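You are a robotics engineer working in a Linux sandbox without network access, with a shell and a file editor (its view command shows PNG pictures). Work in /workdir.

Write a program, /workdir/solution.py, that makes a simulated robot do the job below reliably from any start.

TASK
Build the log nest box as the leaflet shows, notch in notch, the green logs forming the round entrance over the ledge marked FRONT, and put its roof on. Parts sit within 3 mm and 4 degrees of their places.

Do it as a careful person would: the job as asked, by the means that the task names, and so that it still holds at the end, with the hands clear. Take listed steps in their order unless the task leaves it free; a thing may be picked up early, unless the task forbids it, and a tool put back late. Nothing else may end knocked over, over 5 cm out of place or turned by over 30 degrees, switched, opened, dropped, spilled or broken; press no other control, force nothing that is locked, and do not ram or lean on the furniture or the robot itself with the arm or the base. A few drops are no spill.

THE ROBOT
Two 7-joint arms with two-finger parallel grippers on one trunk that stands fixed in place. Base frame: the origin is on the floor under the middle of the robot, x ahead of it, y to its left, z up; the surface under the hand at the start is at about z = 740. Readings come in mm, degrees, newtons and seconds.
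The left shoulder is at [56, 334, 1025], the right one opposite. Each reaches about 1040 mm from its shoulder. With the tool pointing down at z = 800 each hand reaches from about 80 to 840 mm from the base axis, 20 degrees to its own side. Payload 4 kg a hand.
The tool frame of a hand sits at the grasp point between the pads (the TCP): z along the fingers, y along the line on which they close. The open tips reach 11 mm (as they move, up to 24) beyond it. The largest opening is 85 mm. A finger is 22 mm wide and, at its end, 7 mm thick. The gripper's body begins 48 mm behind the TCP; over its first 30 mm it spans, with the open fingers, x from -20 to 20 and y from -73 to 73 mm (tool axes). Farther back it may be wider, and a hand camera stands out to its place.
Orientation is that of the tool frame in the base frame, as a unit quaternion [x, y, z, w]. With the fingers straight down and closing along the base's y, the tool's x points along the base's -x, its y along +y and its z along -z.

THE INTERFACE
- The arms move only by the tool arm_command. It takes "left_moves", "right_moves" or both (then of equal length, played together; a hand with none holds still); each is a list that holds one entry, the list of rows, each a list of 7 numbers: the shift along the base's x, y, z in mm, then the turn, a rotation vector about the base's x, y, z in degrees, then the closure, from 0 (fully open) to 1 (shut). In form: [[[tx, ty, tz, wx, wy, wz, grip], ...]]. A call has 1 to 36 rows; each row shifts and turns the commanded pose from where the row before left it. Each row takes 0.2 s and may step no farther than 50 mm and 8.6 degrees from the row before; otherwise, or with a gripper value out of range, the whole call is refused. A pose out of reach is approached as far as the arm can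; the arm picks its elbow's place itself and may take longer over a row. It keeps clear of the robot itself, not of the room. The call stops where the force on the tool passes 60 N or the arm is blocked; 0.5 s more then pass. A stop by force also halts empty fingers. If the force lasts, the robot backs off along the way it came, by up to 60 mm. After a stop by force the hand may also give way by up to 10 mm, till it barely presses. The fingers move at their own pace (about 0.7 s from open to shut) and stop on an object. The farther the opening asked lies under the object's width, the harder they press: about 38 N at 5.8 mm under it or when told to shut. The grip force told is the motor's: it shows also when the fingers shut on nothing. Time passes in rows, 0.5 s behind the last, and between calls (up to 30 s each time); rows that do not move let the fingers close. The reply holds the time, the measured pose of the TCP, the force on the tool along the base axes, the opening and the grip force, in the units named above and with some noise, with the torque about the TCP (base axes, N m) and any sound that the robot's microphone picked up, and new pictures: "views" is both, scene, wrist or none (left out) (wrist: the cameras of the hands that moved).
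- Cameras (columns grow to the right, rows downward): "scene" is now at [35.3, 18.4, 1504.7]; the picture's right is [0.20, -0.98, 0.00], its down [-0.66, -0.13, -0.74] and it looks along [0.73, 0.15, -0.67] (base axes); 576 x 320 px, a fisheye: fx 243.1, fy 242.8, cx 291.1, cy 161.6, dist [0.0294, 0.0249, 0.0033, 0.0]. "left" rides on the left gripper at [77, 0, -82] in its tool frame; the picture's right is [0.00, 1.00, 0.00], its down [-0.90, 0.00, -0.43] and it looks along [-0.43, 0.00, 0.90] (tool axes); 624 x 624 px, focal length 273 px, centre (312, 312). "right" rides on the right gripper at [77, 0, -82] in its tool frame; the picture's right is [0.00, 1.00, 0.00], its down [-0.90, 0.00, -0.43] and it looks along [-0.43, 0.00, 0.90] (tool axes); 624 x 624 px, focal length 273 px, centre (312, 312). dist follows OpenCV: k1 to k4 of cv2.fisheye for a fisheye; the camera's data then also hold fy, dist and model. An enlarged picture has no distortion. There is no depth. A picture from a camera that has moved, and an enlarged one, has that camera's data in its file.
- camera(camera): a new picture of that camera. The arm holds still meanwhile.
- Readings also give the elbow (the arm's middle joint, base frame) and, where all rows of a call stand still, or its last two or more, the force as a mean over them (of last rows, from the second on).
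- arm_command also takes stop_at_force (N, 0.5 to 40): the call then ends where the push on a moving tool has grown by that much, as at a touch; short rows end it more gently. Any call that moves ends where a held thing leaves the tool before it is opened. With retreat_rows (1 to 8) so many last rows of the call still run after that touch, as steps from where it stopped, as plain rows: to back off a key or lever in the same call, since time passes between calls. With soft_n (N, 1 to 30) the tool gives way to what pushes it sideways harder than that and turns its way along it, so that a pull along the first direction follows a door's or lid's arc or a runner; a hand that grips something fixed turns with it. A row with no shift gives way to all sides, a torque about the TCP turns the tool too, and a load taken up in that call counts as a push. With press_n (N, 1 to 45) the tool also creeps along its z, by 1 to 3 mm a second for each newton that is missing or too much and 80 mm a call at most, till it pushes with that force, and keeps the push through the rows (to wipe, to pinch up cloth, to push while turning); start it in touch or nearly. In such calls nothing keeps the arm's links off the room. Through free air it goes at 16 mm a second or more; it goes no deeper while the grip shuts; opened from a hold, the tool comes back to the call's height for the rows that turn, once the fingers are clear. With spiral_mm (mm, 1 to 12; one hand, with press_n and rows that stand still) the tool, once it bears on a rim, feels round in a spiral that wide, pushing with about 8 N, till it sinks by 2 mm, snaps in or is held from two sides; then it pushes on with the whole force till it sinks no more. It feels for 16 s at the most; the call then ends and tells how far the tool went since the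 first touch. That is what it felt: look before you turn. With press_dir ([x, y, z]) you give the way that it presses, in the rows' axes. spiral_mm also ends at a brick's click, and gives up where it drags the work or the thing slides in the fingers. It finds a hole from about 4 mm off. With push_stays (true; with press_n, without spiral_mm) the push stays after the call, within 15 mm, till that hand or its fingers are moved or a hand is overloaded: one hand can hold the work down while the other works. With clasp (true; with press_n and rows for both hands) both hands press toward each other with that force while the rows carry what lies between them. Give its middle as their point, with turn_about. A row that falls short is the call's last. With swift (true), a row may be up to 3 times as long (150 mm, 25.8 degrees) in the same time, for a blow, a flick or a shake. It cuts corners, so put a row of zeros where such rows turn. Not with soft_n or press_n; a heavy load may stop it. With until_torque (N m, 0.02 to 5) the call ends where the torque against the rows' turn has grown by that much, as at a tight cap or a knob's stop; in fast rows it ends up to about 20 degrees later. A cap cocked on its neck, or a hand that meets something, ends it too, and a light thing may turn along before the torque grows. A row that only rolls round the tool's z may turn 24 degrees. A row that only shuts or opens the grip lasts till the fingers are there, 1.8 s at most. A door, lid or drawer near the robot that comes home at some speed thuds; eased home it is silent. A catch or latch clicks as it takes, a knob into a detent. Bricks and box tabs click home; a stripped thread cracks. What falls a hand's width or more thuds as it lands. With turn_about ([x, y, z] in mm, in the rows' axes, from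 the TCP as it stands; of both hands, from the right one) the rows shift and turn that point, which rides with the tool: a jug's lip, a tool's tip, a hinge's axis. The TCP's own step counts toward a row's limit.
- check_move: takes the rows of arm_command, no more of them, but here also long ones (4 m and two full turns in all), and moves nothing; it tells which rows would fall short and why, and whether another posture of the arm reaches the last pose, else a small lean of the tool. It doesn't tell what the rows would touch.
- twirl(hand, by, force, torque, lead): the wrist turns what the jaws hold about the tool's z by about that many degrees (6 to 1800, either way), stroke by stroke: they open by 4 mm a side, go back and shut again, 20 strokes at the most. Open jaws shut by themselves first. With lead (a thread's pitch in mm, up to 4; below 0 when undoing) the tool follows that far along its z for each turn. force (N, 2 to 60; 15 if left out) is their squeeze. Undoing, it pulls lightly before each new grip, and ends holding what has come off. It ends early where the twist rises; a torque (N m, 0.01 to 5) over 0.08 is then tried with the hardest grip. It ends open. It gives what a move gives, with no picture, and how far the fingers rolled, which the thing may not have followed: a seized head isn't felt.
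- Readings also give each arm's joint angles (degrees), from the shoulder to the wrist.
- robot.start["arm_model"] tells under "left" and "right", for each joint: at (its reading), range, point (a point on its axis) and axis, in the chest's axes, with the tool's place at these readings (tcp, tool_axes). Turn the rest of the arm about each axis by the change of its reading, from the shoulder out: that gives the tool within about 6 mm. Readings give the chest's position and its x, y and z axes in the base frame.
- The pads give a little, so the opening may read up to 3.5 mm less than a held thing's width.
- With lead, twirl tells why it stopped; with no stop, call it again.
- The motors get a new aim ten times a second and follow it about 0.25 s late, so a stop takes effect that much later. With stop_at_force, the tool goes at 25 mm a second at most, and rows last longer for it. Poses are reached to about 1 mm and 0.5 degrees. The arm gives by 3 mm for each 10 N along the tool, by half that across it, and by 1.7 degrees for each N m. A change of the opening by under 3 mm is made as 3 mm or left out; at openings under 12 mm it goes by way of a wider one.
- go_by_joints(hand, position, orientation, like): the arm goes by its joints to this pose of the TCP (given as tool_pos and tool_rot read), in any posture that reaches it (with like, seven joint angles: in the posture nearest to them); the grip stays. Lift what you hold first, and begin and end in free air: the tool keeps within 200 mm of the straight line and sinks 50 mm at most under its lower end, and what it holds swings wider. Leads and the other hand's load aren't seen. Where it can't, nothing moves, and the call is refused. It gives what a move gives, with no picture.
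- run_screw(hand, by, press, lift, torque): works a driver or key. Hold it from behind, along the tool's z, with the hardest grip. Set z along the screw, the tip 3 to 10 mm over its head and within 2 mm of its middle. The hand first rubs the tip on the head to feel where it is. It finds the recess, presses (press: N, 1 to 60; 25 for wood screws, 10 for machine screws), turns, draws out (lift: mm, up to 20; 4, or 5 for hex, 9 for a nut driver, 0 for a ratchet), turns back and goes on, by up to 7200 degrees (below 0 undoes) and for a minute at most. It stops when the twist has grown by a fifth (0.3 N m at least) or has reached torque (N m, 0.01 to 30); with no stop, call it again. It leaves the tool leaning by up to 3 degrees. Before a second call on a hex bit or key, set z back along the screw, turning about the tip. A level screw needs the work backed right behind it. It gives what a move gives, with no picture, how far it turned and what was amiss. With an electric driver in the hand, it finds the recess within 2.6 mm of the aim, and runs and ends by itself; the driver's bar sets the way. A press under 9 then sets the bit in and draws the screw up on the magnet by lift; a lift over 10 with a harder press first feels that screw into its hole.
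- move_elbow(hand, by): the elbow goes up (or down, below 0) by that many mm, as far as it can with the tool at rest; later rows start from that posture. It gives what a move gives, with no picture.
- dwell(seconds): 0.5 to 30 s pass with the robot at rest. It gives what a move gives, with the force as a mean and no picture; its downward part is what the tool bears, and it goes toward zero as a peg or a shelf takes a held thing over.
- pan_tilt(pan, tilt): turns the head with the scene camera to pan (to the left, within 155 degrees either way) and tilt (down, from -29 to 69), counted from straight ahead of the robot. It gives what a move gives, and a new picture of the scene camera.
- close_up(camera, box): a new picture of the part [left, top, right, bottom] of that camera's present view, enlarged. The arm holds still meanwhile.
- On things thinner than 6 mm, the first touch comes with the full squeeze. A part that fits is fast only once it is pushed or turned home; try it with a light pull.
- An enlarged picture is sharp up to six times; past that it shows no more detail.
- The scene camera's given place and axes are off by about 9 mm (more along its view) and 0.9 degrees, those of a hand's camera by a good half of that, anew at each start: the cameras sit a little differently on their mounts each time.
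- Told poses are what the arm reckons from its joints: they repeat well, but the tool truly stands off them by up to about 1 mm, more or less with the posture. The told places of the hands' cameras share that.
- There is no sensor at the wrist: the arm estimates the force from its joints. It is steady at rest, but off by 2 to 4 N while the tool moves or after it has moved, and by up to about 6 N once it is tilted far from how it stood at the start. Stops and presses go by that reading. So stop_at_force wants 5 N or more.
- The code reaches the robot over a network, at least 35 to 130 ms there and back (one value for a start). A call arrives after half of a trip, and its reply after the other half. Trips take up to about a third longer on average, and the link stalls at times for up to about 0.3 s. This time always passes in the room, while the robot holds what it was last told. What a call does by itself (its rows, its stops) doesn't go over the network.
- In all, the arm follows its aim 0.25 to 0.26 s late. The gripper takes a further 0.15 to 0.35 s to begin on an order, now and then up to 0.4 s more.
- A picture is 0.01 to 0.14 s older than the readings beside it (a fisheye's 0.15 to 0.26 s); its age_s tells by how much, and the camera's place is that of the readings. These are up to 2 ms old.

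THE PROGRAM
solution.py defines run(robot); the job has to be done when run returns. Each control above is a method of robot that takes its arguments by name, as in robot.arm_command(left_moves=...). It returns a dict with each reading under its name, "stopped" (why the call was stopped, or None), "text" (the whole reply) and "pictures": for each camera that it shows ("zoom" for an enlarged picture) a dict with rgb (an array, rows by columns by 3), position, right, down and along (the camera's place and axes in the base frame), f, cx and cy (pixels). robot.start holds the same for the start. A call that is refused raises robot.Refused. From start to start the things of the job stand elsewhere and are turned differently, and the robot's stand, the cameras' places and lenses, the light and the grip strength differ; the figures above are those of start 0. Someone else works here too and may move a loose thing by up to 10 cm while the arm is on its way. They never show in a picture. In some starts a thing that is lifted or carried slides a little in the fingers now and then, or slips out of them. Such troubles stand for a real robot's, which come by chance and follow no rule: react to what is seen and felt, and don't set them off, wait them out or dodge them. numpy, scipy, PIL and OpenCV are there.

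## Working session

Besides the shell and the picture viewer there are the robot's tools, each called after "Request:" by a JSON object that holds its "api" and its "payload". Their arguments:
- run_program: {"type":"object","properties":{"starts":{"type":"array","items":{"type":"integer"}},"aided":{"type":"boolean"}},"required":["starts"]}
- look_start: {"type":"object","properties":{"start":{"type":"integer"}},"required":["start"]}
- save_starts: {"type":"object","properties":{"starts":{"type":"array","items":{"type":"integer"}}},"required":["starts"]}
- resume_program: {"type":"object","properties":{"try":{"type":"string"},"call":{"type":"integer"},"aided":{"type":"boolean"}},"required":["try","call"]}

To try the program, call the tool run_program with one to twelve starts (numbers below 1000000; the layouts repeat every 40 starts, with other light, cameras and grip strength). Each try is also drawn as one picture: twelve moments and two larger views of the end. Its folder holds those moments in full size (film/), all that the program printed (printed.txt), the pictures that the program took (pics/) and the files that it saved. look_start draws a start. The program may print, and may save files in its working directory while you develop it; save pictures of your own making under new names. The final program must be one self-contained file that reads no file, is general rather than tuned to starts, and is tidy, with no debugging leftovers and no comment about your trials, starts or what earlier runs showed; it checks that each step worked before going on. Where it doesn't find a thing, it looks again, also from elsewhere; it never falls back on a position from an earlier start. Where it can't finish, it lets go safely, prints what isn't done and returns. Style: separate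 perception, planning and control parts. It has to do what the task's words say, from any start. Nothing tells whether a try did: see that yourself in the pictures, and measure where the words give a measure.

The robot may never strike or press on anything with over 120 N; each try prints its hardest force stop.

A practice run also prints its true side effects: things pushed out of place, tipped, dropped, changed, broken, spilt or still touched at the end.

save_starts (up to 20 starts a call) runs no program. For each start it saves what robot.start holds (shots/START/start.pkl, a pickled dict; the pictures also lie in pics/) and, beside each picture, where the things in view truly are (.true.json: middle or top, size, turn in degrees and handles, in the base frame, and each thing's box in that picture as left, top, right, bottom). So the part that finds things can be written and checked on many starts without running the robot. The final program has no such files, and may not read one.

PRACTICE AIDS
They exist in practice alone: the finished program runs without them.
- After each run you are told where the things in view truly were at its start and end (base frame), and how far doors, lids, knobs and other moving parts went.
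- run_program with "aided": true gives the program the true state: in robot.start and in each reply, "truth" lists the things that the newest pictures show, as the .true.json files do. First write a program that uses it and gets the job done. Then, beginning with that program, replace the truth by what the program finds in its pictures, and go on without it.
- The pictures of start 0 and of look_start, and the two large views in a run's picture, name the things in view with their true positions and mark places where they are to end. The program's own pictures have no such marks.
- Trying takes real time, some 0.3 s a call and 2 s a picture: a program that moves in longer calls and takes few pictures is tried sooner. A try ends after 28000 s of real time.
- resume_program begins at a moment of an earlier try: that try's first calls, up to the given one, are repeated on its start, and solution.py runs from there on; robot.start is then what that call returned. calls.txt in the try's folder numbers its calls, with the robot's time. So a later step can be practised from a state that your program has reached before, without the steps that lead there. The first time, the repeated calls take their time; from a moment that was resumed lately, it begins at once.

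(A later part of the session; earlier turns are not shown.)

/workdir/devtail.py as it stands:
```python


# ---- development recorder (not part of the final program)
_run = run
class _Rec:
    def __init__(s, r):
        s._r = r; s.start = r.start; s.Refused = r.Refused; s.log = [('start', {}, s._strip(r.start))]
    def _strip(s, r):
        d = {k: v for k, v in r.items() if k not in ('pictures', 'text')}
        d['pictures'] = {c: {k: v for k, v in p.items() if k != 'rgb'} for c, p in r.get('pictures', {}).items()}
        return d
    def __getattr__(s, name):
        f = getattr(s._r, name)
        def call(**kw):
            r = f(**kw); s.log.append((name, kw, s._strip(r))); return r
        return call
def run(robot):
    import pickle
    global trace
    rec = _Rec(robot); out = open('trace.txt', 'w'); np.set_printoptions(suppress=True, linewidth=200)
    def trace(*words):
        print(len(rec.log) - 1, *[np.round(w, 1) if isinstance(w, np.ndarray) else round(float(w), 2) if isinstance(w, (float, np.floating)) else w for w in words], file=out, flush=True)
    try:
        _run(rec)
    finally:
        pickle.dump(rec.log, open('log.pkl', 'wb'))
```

```bash
cd /workdir && cat build.sh && wc -l src/*.py && cat src/0_head.py src/1_geometry.py src/2_kit.py
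```

```text
cd /workdir; cat src/[0-9]_*.py > lib.py
if [ "$1" = final ]; then python3 strip.py; else cat lib.py devtail.py > solution.py; fi
python3 -c "import lib"
   16 src/0_head.py
  149 src/1_geometry.py
  139 src/2_kit.py
  341 src/3_perception.py
  294 src/4_planning.py
   89 src/5_control.py
  229 src/6_job.py
 1257 total
"""Builds the log nest box: eight courses of notched logs, two gables and the roof.

Lengths are in mm and angles in degrees; a pose is a 4 x 4 matrix in the robot's base frame.
"""
import functools
import itertools
from collections import Counter
from dataclasses import dataclass

import cv2
import numpy as np
from scipy.optimize import least_squares, linear_sum_assignment
from scipy.spatial import ConvexHull
from scipy.spatial.transform import Rotation


# ======================================================================================
# Geometry
# ======================================================================================

def frame(position=(0, 0, 0), yaw=0.0, pitch=0.0, roll=0.0):
    """The pose at a position, turned about z, with its x raised by pitch, rolled about its x."""
    pose = np.eye(4)
    pose[:3, :3] = Rotation.from_euler("ZYX", [yaw, -pitch, roll], degrees=True).as_matrix()
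    pose[:3, 3] = position
    return pose


def twist(vector):
    """The pose of a shift and a rotation vector."""
    pose = np.eye(4)
    pose[:3, :3] = Rotation.from_rotvec(np.array(vector[3:], float), degrees=True).as_matrix()
    pose[:3, 3] = vector[:3]
    return pose


def inverse(pose):
    return np.linalg.inv(pose)


def apply(pose, points):
    return np.asarray(points, float) @ pose[:3, :3].T + pose[:3, 3]


def raised(pose, by):
    return frame((0, 0, by)) @ pose


def shifted(pose, step):
    """The pose after a shift and a turn about its origin, both in base axes."""
    return frame(pose[:3, 3]) @ twist(step) @ frame(-pose[:3, 3]) @ pose


def step_between(start, end):
    """The shift and the rotation vector, in base axes, that lead from one pose to another."""
    turn = Rotation.from_matrix(end[:3, :3] @ start[:3, :3].T).as_rotvec(degrees=True)
    return np.concatenate([end[:3, 3] - start[:3, 3], turn])


def heading(pose):
    return float(np.degrees(np.arctan2(pose[1, 0], pose[0, 0])))


def wrap(angle, period=360.0):
    return (angle + period / 2) % period - period / 2


def box(xs, ys, zs):
    return np.array(list(itertools.product(xs, ys, zs)), float)


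class Solid:
    """A union of convex pieces, each given by its corners."""

    def __init__(self, pieces):
        self.pieces = [np.asarray(piece, float) for piece in pieces]
        self.hulls = [ConvexHull(piece) for piece in self.pieces]
        faces = [np.unique(hull.equations.round(5) + 0.0, axis=0) for hull in self.hulls]
        most = max(len(planes) for planes in faces)
        self.planes = np.array([np.resize(planes, (most, 4)) for planes in faces])
        corners = np.concatenate(self.pieces)
        self.low, self.high = corners.min(axis=0), corners.max(axis=0)

    def surfaces(self, spacing):
        """For each piece, points all over its surface."""
        def covering(a, b, c):
            count = int(max(np.linalg.norm(side) for side in (a - b, b - c, c - a)) / spacing) + 1
            u, v = np.array(np.triu_indices(count + 1))[..., None] / count
            return a * u + b * (v - u) + c * (1 - v)

        def thinned(points):
            return points[np.unique(np.round(points * 1.5 / spacing), axis=0, return_index=True)[1]]

        return [np.concatenate([piece, thinned(np.concatenate([covering(*piece[face]) for face in hull.simplices]))])
                for piece, hull in zip(self.pieces, self.hulls)]

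    def distance(self, points):
        """How far points lie outside the solid at least (below 0 inside)."""
        sides = np.tensordot(points, self.planes[..., :3], ([-1], [2])) + self.planes[..., 3]
        return sides.max(axis=-1).min(axis=-1)

    def hides(self, eye, points, margin=-0.3):
        """Which points the solid, grown by margin, hides from the eye."""
        hidden = np.zeros(len(points), bool)
        rays = points - eye
        with np.errstate(divide="ignore", invalid="ignore"):
            low, high = (self.low - margin - eye) / rays, (self.high + margin - eye) / rays
            enter = np.minimum(low, high).max(axis=1)
            near = (enter < np.maximum(low, high).min(axis=1)) & (enter < 1)
            at_eye = self.planes[..., :3] @ eye + self.planes[..., 3] - margin
            rate = np.tensordot(rays[near], self.planes[..., :3], ([-1], [2]))
            crossing = -at_eye / rate
        enter = np.where(rate < 0, crossing, 0.0).max(axis=2).clip(0)
        leave = np.where(rate >= 0, crossing, 1.0).min(axis=2).clip(max=1)
        hidden[near] = (enter < leave).any(axis=1)
        return hidden


class Shape(Solid):
    """A solid with points along its edges; each has its edge's direction and its wedge."""

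    def __init__(self, pieces, spacing=3.0):
        super().__init__(pieces)
        points, tangents = [], []
        for corners, hull in zip(self.pieces, self.hulls):
            for face, neighbours in enumerate(hull.neighbors):
                for k, other in enumerate(neighbours):
                    if other < face or hull.equations[face, :3] @ hull.equations[other, :3] > 0.9999:
                        continue
                    a, b = corners[np.delete(hull.simplices[face], k)]
                    length = np.linalg.norm(b - a)
                    if length < 4.0:
                        continue
                    count = int(round(length / (spacing if length > 25 else spacing / 2)))
                    points.extend(a + (b - a) * (np.arange(count)[:, None] + 1) / (count + 1))
                    tangents.extend([(b - a) / length] * count)
        points, first = np.unique(np.round(points, 3), axis=0, return_index=True)
        tangents = np.array(tangents)[first]
        u = np.cross(tangents, [0.31, 0.52, 0.80])
        u /= np.linalg.norm(u, axis=1, keepdims=True)
        v = np.cross(tangents, u)
        angles = np.linspace(0, 2 * np.pi, 120, endpoint=False)
        inward, share = np.zeros_like(points), np.zeros(len(points))
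        for angle in angles:
            way = np.cos(angle) * u + np.sin(angle) * v
            inside = self.distance(points + 0.3 * way) < 1e-3
            inward += way * inside[:, None]
            share += inside / len(angles)
        real = (np.abs(share - 0.5) > 0.012) & (share < 0.9) & (share > 0.05)
        self.points, self.tangents = points[real], tangents[real]
        self.inward = inward[real] / np.linalg.norm(inward[real], axis=1, keepdims=True)
        self.half_angle = share[real] * np.pi


def carved(section, stations):
    """Convex pieces of a bar along x with a (y, z) section, cut to (x, bottom, top) stations."""
    def cut(x, bottom, top):
        levels = [bottom, top] + [z for _, z in section if bottom < z < top]
        widths = np.interp(levels, [z for _, z in section], [y for y, _ in section])
        return [(x, side * y, z) for y, z in zip(widths, levels) for side in (-1, 1)]

    whole = [(-x, bottom, top) for x, bottom, top in stations[::-1] if x > 0] + list(stations)
    return [cut(*a) + cut(*b) for a, b in zip(whole, whole[1:]) if b[0] > a[0]]


# ======================================================================================
# The kit, the leaflet's plan and the gripper
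# ======================================================================================

TABLE_Z = 740.0
NOTCH = 58.0            # from a log's middle to the middle of a notch
COURSE = 16.25          # the rise from one course to the next
SILL_Z = 16.2           # the axis of the base's two sills above the table
SLOPE = 0.625           # of the gables and the roof
GABLE_TOP = 55.5
LOG_SECTION = [(7.2, -16), (9.1, -12), (10, -7), (10, 7), (9.1, 12), (7.2, 16)]
NOTCH_PROFILE = [(NOTCH - 12.6, 0), (NOTCH - 10.6, 2.5), (NOTCH - 10.6, 7.9), (NOTCH + 10.6, 7.9),
                 (NOTCH + 10.6, 2.5), (NOTCH + 12.6, 0), (82.5, 0)]


def log_pieces(hollow=()):
    """A log about its middle; hollow is the (x, z) outline of a cut in the middle of its top."""
    return carved(LOG_SECTION, [(x, -16, z) for x, z in hollow]
                  + [(x, depth - 16, 16 - depth) for x, depth in NOTCH_PROFILE])


def gable_pieces():
    return carved([(10, -16), (10, 60)],
                  [(x, depth - 16, GABLE_TOP - SLOPE * x) for x, depth in [(0, 0)] + NOTCH_PROFILE])


def roof_pieces():
    """The roof about the point under its middle that is level with its eaves."""
    slabs = [[(x, side * y, SLOPE * (100 - y) + z) for x in (-95, 95) for y in (0, 100) for z in (0, 10)]
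             for side in (-1, 1)]
    return slabs + [box((-97.3, 97.3), (-10.7, 10.7), (65.6, 88))]


def base_pieces():
    """The base about the foot of the box's axis; its x runs from the FRONT ledge to the back."""
    sill = carved(LOG_SECTION, [(x, -2.5, 16 - depth) for x, depth in NOTCH_PROFILE])
    cleats = [box((-21.5, 21.5), (side * 85, side * 101), (0, 12)) for side in (-1, 1)]
    cleats += [box(xs, (-21.5, 21.5), (0, 12)) for xs in ((-128, -112), (85, 101))]
    body = [box((-111.7, 84.6), (-84.6, 84.6), (0, 15.5))]
    return body + [np.add(piece, (0, y, SILL_Z)) for piece in sill for y in (-NOTCH, NOTCH)], cleats


class Kind:
    """A kind of part, and how it is held."""

    def __init__(self, name, pieces, bulk=None, green=False, tip_z=-9.0, offsets=(0, -14, 14, -27, 27),
                 width=17.9, drop_in=16.0):
        self.name, self.green = name, green
        self.shape = Shape(pieces)
        self.bulk = Solid(bulk or [np.concatenate(pieces)])     # a simple solid round it, to keep clear of
        self.skin = np.concatenate(self.bulk.surfaces(7.0))
        grid = box(*(np.arange(low + 2, high, (high - low) / 24) for low, high in zip(self.shape.low, self.shape.high)))
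        around = [self.shape.distance(grid + step) < 0.01 for step in np.vstack([2 * np.eye(3), -2 * np.eye(3)])]
        self.core = grid[np.all(around, axis=0)]                # points well inside it
        self.tip_z = tip_z          # how low on it the fingertips come
        self.offsets = offsets      # where along it the fingers may take it
        self.width = width          # the opening that the gripper reads on it
        self.drop_in = drop_in      # how far it sinks into what carries it


def make_base():
    pieces, cleats = base_pieces()
    sills = [np.concatenate(pieces[1 + k::2]) for k in (0, 1)]
    return Kind("base", pieces, [pieces[0], *sills, *cleats])


ENTRANCE_PIECES = log_pieces([(0, 2), (7.5, 4), (13, 9.5), (15, 16)])
WALL = Kind("wall log", log_pieces())
HOLE_UP = Kind("green log, hole up", ENTRANCE_PIECES, green=True, offsets=(-24, 24))
HOLE_DOWN = Kind("green log, hole down", [np.multiply(piece, (1, 1, -1)) for piece in ENTRANCE_PIECES],
                 green=True, offsets=(-24, 24))
GABLE = Kind("gable", gable_pieces(), tip_z=10.0, width=20.0)
ROOF = Kind("roof", roof_pieces(), [np.concatenate(roof_pieces()[:2]), roof_pieces()[2]],
            green=True, tip_z=70.0, offsets=(0, -12, 12), width=22.0, drop_in=62.0)
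KINDS = (WALL, HOLE_UP, HOLE_DOWN, GABLE, ROOF)
BASE = make_base()


@dataclass(eq=False)
class Part:
    kind: Kind
    pose: np.ndarray


@dataclass(frozen=True, eq=False)
class Slot:
    """A part's place in the base's frame, and the leaflet's step that fills it."""
    name: str
    kind: Kind
    pose: np.ndarray
    step: int


def leaflet():
    slots = []
    for course in range(1, 10):
        z = SILL_Z + COURSE * course
        if course % 2:
            places = {"back": frame((NOTCH, 0, z), 90), "front": frame((-NOTCH, 0, z), 90)}
        else:
            places = {"left": frame((0, NOTCH, z)), "right": frame((0, -NOTCH, z))}
        for side, pose in places.items():
            kind = GABLE if course == 9 else {("front", 5): HOLE_UP, ("front", 7): HOLE_DOWN}.get((side, course), WALL)
            slots.append(Slot(f"step {course + 1}, {side} {kind.name}", kind, pose, course + 1))
    roof_z = SILL_Z + 9 * COURSE + GABLE_TOP - SLOPE * 100 + 0.5
    return slots + [Slot("step 11, roof", ROOF, frame((0, 0, roof_z)), 11)]


def finger_reach(opening):
    """How far the fingertips stand beyond the TCP."""
    return float(np.interp(opening, [0, 20, 40, 60, 85], [24.3, 24.0, 22.3, 18.8, 11.0]))


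def gripper_pieces(opening):
    """The fingers, their links and the gripper's body, in the tool frame."""
    inner, tip = opening / 2, finger_reach(opening)
    pieces = [box((-38, 38), (-45, 45), (-200, -92)), box((-18, 18), (-45, 45), (-92, -46))]
    for side in (-1, 1):
        pieces.append(box((-11, 11), (side * inner, side * (inner + 6.7)), (tip - 38, tip)))
        pieces.append(box((-8, 8), (side * (inner + 6.7), side * (inner + 13.3)), (tip - 38, tip - 5)))
        pieces.append(np.concatenate([box((-15, 15), (side * inner, side * (inner + 16)), (tip - 38,)),
                                      box((-15, 15), (side * (inner + 32),), (tip - 45,)),
                                      box((-20, 20), (side * 8, side * 73), (-64, -80))]))
    return pieces


HAND_FITTINGS = [box((62, 102), (-24, 24), (-120, -80)), box((-58, -35), (-24, 24), (-127, -83))]
WRIST = box((-46, 46), (-46, 46), (-360, -200))


@functools.cache
def hand_skin(opening):
    """Points all over the hand and the wrist, in the tool frame."""
    pieces = gripper_pieces(opening)
    return np.concatenate(Solid(pieces[2:]).surfaces(6.0) + Solid(pieces[:2] + HAND_FITTINGS).surfaces(12.0)
                          + Solid([WRIST]).surfaces(25.0))
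```

```bash
cd /workdir && cat src/3_perception.py
```

```text
# ======================================================================================
# Perception
# ======================================================================================

class View:
    """A picture of a hand camera, with the places of the camera and the gripper."""

    def __init__(self, picture, tool, opening):
        self.rgb = picture["rgb"].astype(np.float32)
        self.focal, self.centre = picture["f"], np.array([picture["cx"], picture["cy"]]) - 0.5
        axes = np.array([picture["right"], picture["down"], picture["along"]], float).T
        self.told = np.eye(4)
        self.told[:3, :3] = Rotation.from_matrix(axes).as_matrix()
        self.told[:3, 3] = picture["position"]
        self.camera = self.told
        self.tool, self.gripper = tool, Solid(gripper_pieces(opening))
        red, green, blue = np.moveaxis(cv2.GaussianBlur(self.rgb, (0, 0), 0.7) + 10, 2, 0)
        glare = ((red - 235) / 25).clip(0, 1) * (green / red).clip(0, 1) ** 4
        self.warmth = np.log((red + green) / (2 * blue)) + 0.4 * glare
        self.redness = np.log(red / green) + 0.3 * glare

    def table_tint(self):
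        """The warmth and redness of the table top, which is the bluest thing in sight."""
        rows = slice(len(self.rgb) // 2)
        warmth, redness = self.warmth[rows], self.redness[rows]
        table = warmth < np.percentile(warmth, 25)
        return np.array([np.median(warmth[table]), np.median(redness[table])])

    def balance(self, tint):
        """Takes out the colour cast, so that the table's tint reads 0."""
        self.warmth -= tint[0]
        self.redness -= tint[1]
        return self

    def calibrate(self, mount_error):
        self.camera = self.told @ twist(mount_error)
        return self

    def pixels(self, in_camera):
        return self.focal * in_camera[..., :2] / in_camera[..., 2:].clip(1.0) + self.centre

    def sees(self, points, obstacles=(), border=6):
        """Which points lie in the picture, clear of the gripper and of (solid, pose) obstacles."""
        in_camera = apply(inverse(self.camera), points)
        pixels = self.pixels(in_camera)
        size = np.array(self.rgb.shape[1::-1])
        seen = (in_camera[:, 2] > 20) & (pixels > border).all(axis=1) & (pixels < size - border).all(axis=1)
        for solid, pose, margin in [(self.gripper, self.tool, 1.5)] + [(*o, -0.3) for o in obstacles]:
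            local = inverse(pose)
            seen[seen] = ~solid.hides(apply(local, self.camera[:3, 3]), apply(local, points[seen]), margin)
        return seen


def sample(image, pixels):
    flat = pixels.reshape(len(pixels), -1, 2).astype(np.float32)
    values = cv2.remap(image, flat, None, cv2.INTER_LINEAR, borderMode=cv2.BORDER_REPLICATE)
    return values.reshape(pixels.shape[:-1] + image.shape[2:])


class EdgeProbe:
    """The visible edge points of a shape in a view, and how edge-like the picture is across them."""

    def __init__(self, view, shape, pose, obstacles, radius, outline_only=False):
        eye = apply(inverse(pose), view.camera[:3, 3])
        sight = shape.points - eye
        sight -= shape.tangents * (sight * shape.tangents).sum(axis=1, keepdims=True)
        sight /= np.linalg.norm(sight, axis=1, keepdims=True)
        outline = np.abs((sight * shape.inward).sum(axis=1)) < np.cos(shape.half_angle)
        keep = outline if outline_only else outline | (np.abs(shape.half_angle - np.pi / 2) > 0.35)
        keep = np.flatnonzero(keep)
        keep = keep[view.sees(apply(pose, shape.points[keep]), [(shape, pose), *obstacles])]
        self.view = view
        self.points, self.outline = shape.points[keep], outline[keep]
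        self.lengthwise = np.abs(shape.tangents[keep, 0]) > 0.7
        self.offsets = np.arange(-radius, radius + 0.01, 0.5)
        if not len(keep):
            self.strength = self.step = self.inside = np.zeros((0, len(self.offsets)))
            self.pixels = self.normals = np.zeros((0, 2))
            return
        relative = inverse(view.camera) @ pose
        self.pixels = view.pixels(apply(relative, self.points))
        along = view.pixels(apply(relative, self.points + shape.tangents[keep])) - self.pixels
        along /= np.linalg.norm(along, axis=1, keepdims=True) + 1e-9
        self.normals = along[:, ::-1] * [1, -1]
        inward = view.pixels(apply(relative, self.points + shape.inward[keep])) - self.pixels
        self.normals *= np.where((self.normals * inward).sum(axis=1) > 0, -1, 1)[:, None]
        wide = np.arange(-radius - 2.5, radius + 2.51, 0.5)
        grid = (self.pixels[:, None, None] + wide[:, None, None] * self.normals[:, None, None]
                + np.array([-1.5, 0, 1.5])[:, None] * along[:, None, None])
        colour = sample(view.rgb, grid).mean(axis=2)
        warm = sample(view.warmth, grid).mean(axis=2).clip(0.12, 0.47)
        change = np.linalg.norm(colour[:, 6:-4] - colour[:, 4:-6], axis=2)
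        self.strength = change / (colour[:, 5:-5].mean(axis=2) + 60)
        self.step = ((warm[:, :-10] - warm[:, 10:]) / 0.35).clip(0, 1) * self.outline[:, None]
        self.inside = (warm[:, :-10] - 0.12) / 0.35

    def shift(self, relative):
        """How far each point lies across its edge for another pose of the shape in the camera."""
        return ((self.view.pixels(apply(relative, self.points)) - self.pixels) * self.normals).sum(axis=1)

    def nearest_edges(self, shift, spread, against_table):
        """For each point, the offset of the edge near shift, and how much it can be trusted."""
        if against_table:
            evidence = np.minimum(self.strength, 0.6) ** 2 * (0.15 + self.step)
        else:
            evidence = np.minimum(self.strength, 0.25) ** 2 * (0.05 + self.inside)
        evidence = evidence * np.exp(-0.5 * ((self.offsets - shift[:, None]) / spread) ** 2)
        total = evidence.sum(axis=1)
        return (evidence @ self.offsets + 1e-9 * shift) / (total + 1e-9), total / (total + 0.01 * spread)

    def hits(self):
        """For each point, from 0 to 1, how well it lies on an edge with wood or green behind it."""
        near = np.abs(self.offsets) <= self.offsets[-1] / 3 + 0.01
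        peak = self.strength[:, near].max(axis=1)
        sharp = peak / (self.strength[:, ~near].max(axis=1) + 1e-6)
        return (peak / 0.06).clip(0, 1) * ((sharp - 0.7) / 0.3).clip(0, 1) * self.inside[:, near].max(axis=1)


def fit(sights, place, start, prior, radii, against_table=True):
    """Finds the parameters x at which shapes' edges lie best on the pictures' edges.

    sights are (view, shape, obstacles); place(x) gives each sight's pose in its camera's frame;
    prior is how far each parameter is expected to lie from its start.
    """
    start, prior = np.array(start, float), np.array(prior, float)
    x = start.copy()
    for radius in radii:
        poses = place(x)
        probes = [EdgeProbe(view, shape, view.camera @ pose, obstacles, radius, outline_only=radius > 6)
                  for (view, shape, obstacles), pose in zip(sights, poses)]
        slopes = np.array([np.concatenate([p.shift(q) for p, q in zip(probes, place(x + 0.01 * unit))]) / 0.01
                           for unit in np.eye(len(x))]).T
        bounds = np.cumsum([len(p.points) for p in probes])[:-1]
        change = np.zeros(len(x))
        for spread in np.geomspace(radius / 1.6, max(radius / 4, 0.8), 10):
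            found = [probe.nearest_edges(shift, spread, against_table)
                     for probe, shift in zip(probes, np.split(slopes @ change, bounds))]
            offsets, weights = (np.concatenate(column) for column in zip(*found))
            weighted = slopes.T * weights / 4.0
            change = np.linalg.solve(weighted @ slopes + np.diag(prior ** -2.0),
                                     weighted @ offsets - (x - start) / prior ** 2)
        x += change
    return x


def shapes_of(parts):
    return [(part.kind.shape, part.pose) for part in parts]


def locate(views, kind, pose, others, prior, radii=(10, 5, 3), against_table=True):
    """The pose near the given one that fits the views.

    prior is its doubt in shift and turn: along the part, across it and upward.
    """
    axes = frame(pose[:3, 3], heading(pose))

    def moved(x):
        return axes @ twist(x) @ inverse(axes) @ pose

    sights = [(view, kind.shape, shapes_of(others)) for view in views]
    return moved(fit(sights, lambda x: [inverse(view.camera) @ moved(x) for view in views], np.zeros(6),
                     prior, radii, against_table))


def support(views, kind, pose, others):
    """The share of a part's edges that the views bear out (along or across it, whichever is less).

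    It is None where too little of the part is in sight to tell.
    """
    def radius(view):
        return 4.5 if np.linalg.norm(view.camera[:3, 3] - pose[:3, 3]) < 190 else 3

    probes = [EdgeProbe(view, kind.shape, pose, shapes_of(others), radius(view)) for view in views]
    hits = np.concatenate([probe.hits() for probe in probes])
    lengthwise = np.concatenate([probe.lengthwise for probe in probes])
    if min(lengthwise.sum(), (~lengthwise).sum()) < 12:
        return None
    return min(hits[lengthwise].mean(), hits[~lengthwise].mean())


ON_TABLE = (6, 6, 0.01, 0.01, 0.01, 4)
IN_HAND = (4, 0.5, 3, 0.5, 3, 0.5)
IN_BOX = (2, 2, 2, 2, 2, 2)


def resting(kind, x, y, yaw, roll=0.0):
    """The pose of a part that rests on the table."""
    foot = apply(frame(roll=roll), np.concatenate(kind.shape.pieces))[:, 2].min()
    return frame((x, y, TABLE_Z - foot), yaw, 0, roll)


class TableMap:
    """What stands on the table, from above: a cell is free if any view sees the table through it."""

    CELL = 3.0
    XS, YS = np.arange(360, 1030, CELL), np.arange(-720, 720, CELL)

    def __init__(self, views):
        self.views = views
        self.clear = [self.clear_pixels(view) for view in views]
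        self.levels = {}

    @staticmethod
    def clear_pixels(view):
        height, width = view.warmth.shape
        grid = np.stack(np.meshgrid(np.arange(4, width, 8), np.arange(4, height, 8)), axis=-1).reshape(-1, 2)
        rays = np.column_stack([(grid - view.centre) / view.focal, np.ones(len(grid))])
        clear = view.sees(apply(view.camera, 300 * rays), border=0).reshape(height // 8, width // 8)
        clear = cv2.erode(clear.astype(np.float32), np.ones((3, 3)), borderValue=0)
        return cv2.resize(clear, (width, height))

    def probe(self, points):
        """How surely each point is filled (nan where no view sees it), and how green it is."""
        filled, green, seen = np.full(points.shape[:-1], np.nan), 0.0, 0
        for view, clear in zip(self.views, self.clear):
            pixels = view.pixels(apply(inverse(view.camera), points)).clip(-1, 2000)
            valid = sample(clear, pixels) > 0.99
            warm = ((sample(view.warmth, pixels) - 0.15) / 0.25).clip(0, 1)
            filled = np.fmin(filled, np.where(valid, warm, np.nan))
            green = green + valid * (sample(view.redness, pixels) < 0.17)
            seen = seen + valid
        return filled, green / np.maximum(seen, 1)

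    def level(self, height):
        if height not in self.levels:
            cells = np.stack(np.meshgrid(self.XS, self.YS, [TABLE_Z + height], indexing="ij"), axis=-1)[:, :, 0]
            filled, green = self.probe(cells)
            self.levels[height] = np.nan_to_num(filled, nan=0.3), green
        return self.levels[height]

    def top(self):
        """The space over the table top, as far as the views show it."""
        free = cv2.morphologyEx(np.uint8(self.level(0)[0] < 0.05), cv2.MORPH_OPEN, np.ones((9, 9)))
        _, labels, stats, _ = cv2.connectedComponentsWithStats(free)
        i, j = np.nonzero(labels == 1 + stats[1:, cv2.CC_STAT_AREA].argmax())
        corners = cv2.boxPoints(cv2.minAreaRect(np.float32([self.XS[i], self.YS[j]]).T))
        return Solid([[(x, y, z) for x, y in corners for z in (0, 2 * TABLE_Z)]])

    def hollowness(self, part):
        """The share of a part's inside through which the table is seen."""
        return (self.probe(apply(part.pose, part.kind.core))[0] < 0.15).mean()

    def template(self, outlines, yaw):
        """Weights that add up the cells inside convex outlines, and those in a band round them."""
        outlines = [apply(frame(yaw=yaw), points)[:, 1::-1] / self.CELL for points in outlines]
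        half = int(np.abs(np.concatenate(outlines)).max()) + 5
        inside = np.zeros((2 * half + 1,) * 2, np.uint8)
        for points in outlines:
            cv2.fillConvexPoly(inside, cv2.convexHull(np.int32((points + half) * 16)), 1, shift=4)
        band = cv2.dilate(inside, np.ones((7, 7))) - cv2.dilate(inside, np.ones((3, 3)))
        inside = cv2.erode(inside, np.ones((3, 3)))
        return inside / inside.sum(), band / band.sum()

    def candidates(self, kind, roll=0.0, most=30, turn=180):
        """Poses at which a resting part of this kind may be, the likeliest first."""
        lying = raised(resting(kind, 0, 0, 0, roll), -TABLE_Z)
        pieces = [apply(lying, points) for points in kind.bulk.surfaces(4.0)]
        top = np.concatenate(pieces)[:, 2].max()
        yaws = np.arange(-88, turn - 88, 4.0)
        scores = np.zeros((len(yaws), len(self.XS), len(self.YS)), np.float32)
        for height in [10, int(0.7 * top)] if top > 50 else [10]:
            filled, green = self.level(height)
            own = filled * (green if kind.green else 1 - green)
            outlines = [points[points[:, 2] >= height] for points in pieces if points[:, 2].max() >= height]
            for score, yaw in zip(scores, yaws):
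                inside, band = self.template(outlines, yaw)
                score += cv2.filter2D(own, -1, inside) - (cv2.filter2D(filled, -1, band) if height == 10 else 1)
        best, best_yaw = scores.max(axis=0), scores.argmax(axis=0)
        peaks = np.argwhere((best == cv2.dilate(best, np.ones((11, 11)))) & (best > 0.35))
        peaks = sorted(peaks, key=lambda cell: -best[tuple(cell)])[:most]
        return [resting(kind, self.XS[i], self.YS[j], yaws[best_yaw[i, j]], roll) for i, j in peaks]


def overlap(a, b):
    inside = a.kind.bulk.distance(apply(inverse(a.pose) @ b.pose, b.kind.shape.points[::4])) < -2.5
    return inside.mean() > 0.03 or np.linalg.norm(a.pose[:3, 3] - b.pose[:3, 3]) < 12


def facing(views, pose, most=4):
    """The views that see a place best."""
    def slant(view):
        sight = pose[:3, 3] - view.camera[:3, 3]
        return np.linalg.norm(sight) ** 2 / -sight[2]

    return sorted((view for view in views if view.sees(pose[None, :3, 3])[0]), key=slant)[:most]


def find_parts(table, wanted, known, top):
    """The parts that stand on the table top, other than the known ones; wanted counts them by kind."""
    rated = []
    for kind in wanted:
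        for pose in table.candidates(kind):
            part, views = Part(kind, pose), facing(table.views, pose, 3)
            if (not views or top.distance(pose[:3, 3]) > 0 or table.hollowness(part) > 0.2
                    or any(overlap(other, part) for other in known)):
                continue
            part.pose = locate(views, kind, pose, known, ON_TABLE, (8, 5, 3))
            rated.append(((support(views, kind, part.pose, known) or 0.0) - 10 * table.hollowness(part), part))
    found = []
    for rating, part in sorted(rated, key=lambda pair: -pair[0]):
        lacking = sum(other.kind is part.kind for other in found) < wanted[part.kind]
        if rating > 0.4 and lacking and not any(overlap(other, part) for other in known + found):
            found.append(part)
    return found


def find_base(views):
    """The base's pose, its FRONT ledge told from its other sides by the sills; None if it isn't seen."""
    middle = frame(((BASE.shape.low[0] + BASE.shape.high[0]) / 2, 0, 0))
    rated = []
    for pose, turn in itertools.product(TableMap(views).candidates(BASE, most=2), (0, 90, 180, 270)):
        start = pose @ middle @ frame(yaw=turn) @ inverse(middle)
        for view in facing(views, start, 2):
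            found = locate([view], BASE, start, [], (15, 15, 8, 1, 1, 4), (16, 10, 5, 3))
            rated.append((support([view], BASE, found, []) or 0.0, found))
    rating, pose = max(rated, key=lambda pair: pair[0], default=(0.0, None))
    return frame((*pose[:2, 3], TABLE_Z), heading(pose)) if rating > 0.62 else None


def calibrate(views, base):
    """A hand camera's mount error and the base's pose, from views of the base."""
    def base_pose(x):
        return frame(base[:3, 3] + x[6:9], heading(base) + x[9])

    def place(x):
        return [inverse(view.told @ twist(x[:6])) @ base_pose(x) for view in views]

    corners = BASE.shape.points[::40]
    seen = [locate([view], BASE, base, [], (15, 15, 10, 1, 1, 2), (20, 14, 9, 5, 3)) for view in views]
    seen = [apply(inverse(view.camera) @ pose, corners) for view, pose in zip(views, seen)]
    prior = np.array([6, 6, 6, 0.7, 0.7, 0.7, 15, 15, 2, 3])

    def misfit(x):
        gaps = [(apply(pose, corners) - points).ravel() for pose, points in zip(place(x), seen)]
        return np.concatenate(gaps + [2 * x / prior])

    x = least_squares(misfit, np.zeros(10), loss="soft_l1").x
    x = fit([(view, BASE.shape, []) for view in views], place, x, prior, (5, 3, 3))
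    return x[:6], base_pose(x)
```

```bash
cd /workdir && cat src/4_planning.py
```

```text
# ======================================================================================
# Planning
# ======================================================================================

OPENINGS = (36, 31, 27)     # of the fingers round a part, the roomiest first
PITCHES = (0, 10, 20, 30, 38, 45, 52, 60)
LEANS = (0, -3, 3, -6, 6)   # of a part about its length as it is set in, to gain reach
PAD = 14.0                  # from the TCP to the middle of the pads' ends
BERTH = 14.0                # the room that travelling keeps
BEHIND = 140.0              # the hands cross the table no farther behind the box's axis than this
RELAY_COST = 14.0


def tool_at(position, yaw=0.0, pitch=0.0):
    """The tool pointing down, its camera toward yaw and its fingers swung that way by pitch."""
    return frame(position, yaw, pitch, 180)


def tool_for_camera(position, yaw, pitch):
    """The tool's pose that puts its camera at a position."""
    return tool_at(position, yaw, pitch) @ frame((-77, 0, 82))


def carried(poses, points):
    """Points as each of several poses places them."""
    return points @ np.swapaxes(poses[..., :3, :3], -1, -2) + poses[..., None, :3, 3]


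class Reach:
    """How comfortably an arm gets its tool to poses, with the elbow up."""

    def __init__(self, start, hand):
        model = start["arm_model"][hand]
        shoulder, elbow, wrist = np.array(model["point"])[[1, 3, 5]]
        self.shoulder = np.array(model["point"][0]) * (1, 1, 0) + (0, 0, shoulder[2]) + start["chest position"]
        self.upper, self.fore = np.linalg.norm(elbow - shoulder), np.linalg.norm(wrist - elbow)
        self.hand = np.linalg.norm(model["tcp"] - wrist)
        self.side = np.sign(self.shoulder[1])
        self.roll_sign = -np.sign(np.dot(model["axis"][6], np.array(model["tool_axes"])[2]))

    def wrist(self, tool):
        return tool[..., :3, 3] - self.hand * tool[..., :3, 2]

    def azimuth(self, tool):
        out = self.wrist(tool) - self.shoulder
        return np.degrees(np.arctan2(out[..., 1], out[..., 0]))

    def posture(self, tool):
        """The reach to spare, the wrist's downward bend and the hand's roll."""
        out = self.wrist(tool) - self.shoulder
        span, level = np.linalg.norm(out, axis=-1), np.linalg.norm(out[..., :2], axis=-1)
        corner = np.arccos(np.clip((self.fore ** 2 + span ** 2 - self.upper ** 2) / (2 * self.fore * span), -1, 1))
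        dip = np.arctan2(tool[..., 2, 2], (tool[..., :2, 2] * out[..., :2]).sum(axis=-1) / level)
        roll = wrap(np.degrees(np.arctan2(tool[..., 1, 0], tool[..., 0, 0])) - self.azimuth(tool))
        return self.upper + self.fore - span, np.degrees(np.arctan2(out[..., 2], level) - corner - dip), roll

    def strain(self, tool):
        """0 for an easy pose, more near full stretch or a straight wrist, infinite out of reach."""
        spare, bend, roll = self.posture(tool)
        strain = ((45 - spare).clip(0) / 14) ** 2 + ((28 - bend).clip(0) / 8) ** 2 + (roll / 150) ** 2
        return np.where((9 < spare) & (spare < 405) & (10 < bend) & (bend < 112) & (abs(roll) < 135), strain, np.inf)

    def eased(self, tool):
        """The pose, drawn in where it is too far and pitched less where the wrist would be straight."""
        for _ in range(30):
            spare, bend, _ = self.posture(tool)
            if spare < 8:
                inward = (self.shoulder - self.wrist(tool)) * (1, 1, 0)
                tool = frame(4 * inward / np.linalg.norm(inward)) @ tool
            elif (bend < 10 or spare > 405) and tool[2, 0] > 0:
                tool = tool @ frame(pitch=3)
            else:
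                break
        return tool

    def angles(self, tool):
        """The tool's yaw, counted on as the wrist's range allows, and its pitch and roll."""
        yaw, pitch, roll = Rotation.from_matrix(tool[:3, :3]).as_euler("ZYX", degrees=True)
        return np.array([self.azimuth(tool) + wrap(yaw - self.azimuth(tool)), -pitch, roll % 360])


class Skyline:
    """How high the table and some parts rise, mm by mm, with the parts grown by a margin."""

    def __init__(self, parts, margin):
        pieces = [apply(part.pose, piece) for part in parts for piece in part.kind.bulk.pieces]
        corners = np.concatenate(pieces)[:, :2]
        self.origin = np.floor(corners.min(axis=0) - margin - 3)
        self.heights = np.full(np.int32(corners.max(axis=0) + margin + 4 - self.origin), TABLE_Z + margin)
        for piece in pieces:
            low = np.int32(piece[:, :2].min(axis=0) - margin - self.origin)
            high = np.int32(piece[:, :2].max(axis=0) + margin + 2 - self.origin)
            window = slice(low[0], high[0]), slice(low[1], high[1])
            cells = np.moveaxis(np.mgrid[window], 0, -1) + self.origin
            outline, faces = ConvexHull(piece[:, :2]).equations, ConvexHull(piece).equations
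            faces = faces[faces[:, 2] > 0.02]
            top = ((margin - faces[:, 3] - cells @ faces[:, :2].T) / faces[:, 2]).min(axis=-1)
            inside = (cells @ outline[:, :2].T + outline[:, 2]).max(axis=-1) <= margin
            self.heights[window] = np.maximum(self.heights[window], top.clip(max=piece[:, 2].max() + margin) * inside)

    def headroom(self, poses, points):
        """How far the points could sink from each pose; below 0, how far they have to rise."""
        points = carried(poses, points)
        cells = np.rint(points[..., :2] - self.origin).astype(int).clip(0, np.array(self.heights.shape) - 1)
        return (points[..., 2] - self.heights[cells[..., 0], cells[..., 1]]).min(axis=-1)


def hovering(tool, points, skyline):
    """The pose straight above the given one at which the points just clear the skyline."""
    return raised(tool, max(-skyline.headroom(tool, points), 0))


def route(reach, start, goal, points, skyline, back_limit, floor=TABLE_Z):
    """Poses from start to goal along which the points clear the skyline and the floor."""
    def line(a, b):
        ends = [np.concatenate([tool[:3, 3], reach.angles(tool)]) for tool in (a, b)]
        span = np.abs(ends[1] - ends[0])
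        count = int(max(np.linalg.norm(span[:2]) / 12, span[3:].max() / 4)) + 2
        return [frame(point[:3], *point[3:]) for point in np.linspace(*ends, count)]

    def in_front(tool):
        return frame((min(back_limit - apply(tool, points)[:, 0].max(), 0), 0, 0)) @ tool

    crossing = line(start, goal)
    if len(crossing) > 4:
        crossing = [in_front(tool) for tool in line(in_front(start), in_front(goal))]
    poses = np.array(line(start, crossing[0]) + crossing + line(crossing[-1], goal))
    for _ in range(2):
        lowest = carried(poses, points)[..., 2].min(axis=1)
        heights = poses[:, 2, 3] + np.maximum(-skyline.headroom(poses, points), floor - lowest).clip(0)
        heights = np.minimum(np.maximum.accumulate(heights), np.maximum.accumulate(heights[::-1])[::-1])
        gone = np.cumsum(np.linalg.norm(np.diff(poses[:, :2, 3], axis=0, prepend=poses[:1, :2, 3]), axis=1))
        poses[:, 2, 3] = (heights - 0.8 * np.abs(gone - gone[:, None])).max(axis=1)
        poses = np.array([reach.eased(tool) for tool in poses])
    return [*poses, goal]


def calibration_poses(reach, base, count=5):
    """Tool poses that see the base from ways as unlike each other as the arm can take."""
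    poses = []
    for yaw, pitch in itertools.product(range(-160, 161, 20), (0, 15, 30, 45)):
        pose = tool_for_camera(base[:3, 3], yaw, pitch)
        sight = pose[:3, :3] @ (-0.23, 0, 0.97)
        pose = frame(sight * (TABLE_Z + 150 - pose[2, 3]) / sight[2]) @ pose
        if reach.strain(pose) < 2.5 and max(apply(pose, HAND_FITTINGS[0])[:, 0]) < base[0, 3] + BEHIND / 2:
            poses.append(pose)
    chosen = [min(poses, key=lambda pose: abs(heading(pose)))]
    while len(chosen) < count:
        chosen.append(max(poses, key=lambda pose: min(np.linalg.norm(step_between(pose, other)[3:])
                                                      for other in chosen)))
    return sorted(chosen, key=heading)


def survey_poses(reach, round_=0):
    """Tool poses that look over an arm's side of the table; each round looks from other places."""
    shift, yaw = ((0, 0), (-45, -25), (55, 25))[round_ % 3]
    places = ((580, 460), (750, 400), (750, 190), (580, 260), (580, 50))
    return [tool_for_camera((x - abs(shift), reach.side * (y + shift), TABLE_Z + 360), reach.side * yaw, 15)
            for x, y in places]


@functools.cache
def holds(kind):
    """The tool's poses on a part, in the part's frame, and how awkward each is."""
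    poses, costs = [], []
    for offset, pitch in itertools.product(kind.offsets, PITCHES):
        z = kind.tip_z + 10 * np.cos(np.radians(pitch)) + 11 * np.sin(np.radians(pitch))
        poses.append(tool_at((offset, 0, z), 0, pitch) @ frame((0, 0, -PAD)))
        costs.append(((pitch - 15) / 28) ** 2 + (offset / 30) ** 2)
    return np.array(poses), np.array(costs)


def stances(pose, leans=(0,)):
    """A part's pose both ways round, with each lean about the floor of its notches."""
    seat = frame((0, 0, -8.5))
    return np.array([pose @ frame(yaw=yaw) @ seat @ frame(roll=lean) @ inverse(seat)
                     for yaw in (0, 180) for lean in leans])


class Access:
    """What it costs each hand, with each hold, to take a part from a pose or to leave it there."""

    def __init__(self, reaches, kind, pose, skylines, leans=(0,)):
        self.stances = stances(pose, leans)
        self.tools = self.stances[:, None] @ holds(kind)[0]
        above = raised(self.tools, kind.drop_in + BERTH + 2)
        strain = np.array([np.maximum(reach.strain(self.tools), reach.strain(above)) for reach in reaches])
        self.openings = np.zeros(self.tools.shape[:2])
        for opening in OPENINGS:
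            untried = np.isfinite(strain).any(axis=0) & (self.openings == 0)
            clear = [skyline.headroom(self.tools[untried], hand_skin(opening)) >= 0 for skyline in skylines]
            self.openings[untried] = opening * np.all(clear, axis=0)
        tightness = np.where(self.openings > 0, ((OPENINGS[0] - self.openings) / 5) ** 2, np.inf)
        self.by_stance = strain + tightness + (np.tile(leans, 2)[:, None] / 2.2) ** 2
        self.costs = self.by_stance.min(axis=1) + holds(kind)[1] / 2

    def stance(self, hand, hold):
        return self.by_stance[hand, :, hold].argmin()


@dataclass
class Transfer:
    """One pick and place: of a loose part, by a hand, to a slot or (slot None) to a spot on the table."""
    part: Part
    hand: str
    stance: np.ndarray      # the part's pose, the way round that the hold refers to
    hold: np.ndarray
    opening: float
    goal: np.ndarray
    slot: Slot | None


class Planner:
    """Chooses which part goes to which slot, and how."""

    def __init__(self, reaches, base, top):
        self.hands, self.reaches = list(reaches), list(reaches.values())
        self.base, self.top, self.slots = base, top, leaflet()
        self.finished = [base] + [Part(slot.kind, base.pose @ slot.pose) for slot in self.slots]
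        self.after_step = {slot.step: Skyline(self.finished[:index + 2], 5.0)
                           for index, slot in enumerate(self.slots[:-1])}
        self.after_step[self.slots[-1].step] = self.after_step[self.slots[-2].step]
        self.placing = {slot: Access(self.reaches, slot.kind, self.finished[index + 1].pose,
                                     [Skyline(self.finished[:index + 2], 1.0)], LEANS)
                        for index, slot in enumerate(self.slots)}

    def picking(self, part, skylines):
        return Access(self.reaches, part.kind, part.pose, skylines)

    def transfer(self, part, picking, placing, slot):
        costs = picking.costs + placing.costs
        hand, hold = np.unravel_index(costs.argmin(), costs.shape)
        stance = picking.stance(hand, hold)
        return Transfer(part, self.hands[hand], picking.stances[stance], holds(part.kind)[0][hold],
                        picking.openings[stance, hold], placing.stances[placing.stance(hand, hold)], slot)

    def next_transfer(self, loose, built):
        """The next pick and place toward filling the first empty slot; None if there is no way."""
        slots = self.slots[len(built) - 1:]
        present = Skyline(built + loose, 1.0)
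        now = {part: self.picking(part, [present]) for part in loose}

        @functools.cache
        def later(part, step):
            near = np.linalg.norm(part.pose[:2, 3] - self.base.pose[:2, 3]) < 340
            return self.picking(part, [self.after_step[step]]) if near or step == 2 else later(part, 2)

        costs = np.full((len(loose), len(slots)), 1e4)
        for (i, part), (j, slot) in itertools.product(enumerate(loose), enumerate(slots)):
            if part.kind is slot.kind:
                picks, places = (later(part, slot.step) if j else now[part]).costs, self.placing[slot].costs
                relayed = RELAY_COST + places.min() + min(picks.min(), RELAY_COST if j else 1e3)
                crowding = np.exp(-np.linalg.norm(part.pose[:2, 3] - self.base.pose[:2, 3]) / 300)
                costs[i, j] = min((picks + places).min(), relayed, 1e3) + 0.1 * j * crowding
        pairs = {slots[j]: loose[i] for i, j in zip(*linear_sum_assignment(costs)) if costs[i, j] < 1e4}
        for slot, part in pairs.items():
            if slot is not slots[0] and np.isinf(later(part, slots[0].step).costs).all():
                if rescue := self.relay(part, now[part], slot, loose, built):
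                    return rescue
        if slots[0] not in pairs:
            return None
        part, placing = pairs[slots[0]], self.placing[slots[0]]
        direct = (now[part].costs + placing.costs).min()
        if direct > RELAY_COST + placing.costs.min() + now[part].costs.min() or np.isinf(direct):
            if relay := self.relay(part, now[part], slots[0], loose, built):
                return relay
        return self.transfer(part, now[part], placing, slots[0]) if np.isfinite(direct) else None

    def free_spots(self, kind, others):
        """Poses on the table at which a part would have room all round, even beside the finished box."""
        skyline = Skyline(self.finished + others, 24.0)
        grid = itertools.product(np.arange(-240, BEHIND, 30), np.arange(-570, 571, 30), range(-90, 90, 30))
        spots = np.array([resting(kind, *apply(self.base.pose, (x, y, 0))[:2], yaw) for x, y, yaw in grid])
        corners = carried(spots, kind.bulk.pieces[0])
        spots = spots[(self.top.distance(corners).max(axis=1) < -25)
                      & (corners[..., 0].max(axis=1) < self.base.pose[0, 3] + BEHIND)]
        return [spot for spot in spots if skyline.headroom(spot, kind.skin) > -24.5]

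    def relay(self, part, picking, slot, loose, built):
        """A transfer to a spot on the table from which the part can go on to its slot, if there is one."""
        others = [other for other in loose if other is not part]
        skylines = [Skyline(built + others, 3.0), self.after_step[slot.step]]

        def cost(access):
            return (picking.costs + access.costs).min() + (access.costs + self.placing[slot].costs).min()

        def rough_cost(spot):
            return cost(Access(self.reaches, part.kind, spot, [])) + np.linalg.norm(spot[:2, 3] - part.pose[:2, 3]) / 300

        spots = sorted(self.free_spots(part.kind, others), key=rough_cost)[:40]
        best = min((Access(self.reaches, part.kind, spot, skylines) for spot in spots), key=cost, default=None)
        return self.transfer(part, picking, best, None) if best and np.isfinite(cost(best)) else None
```

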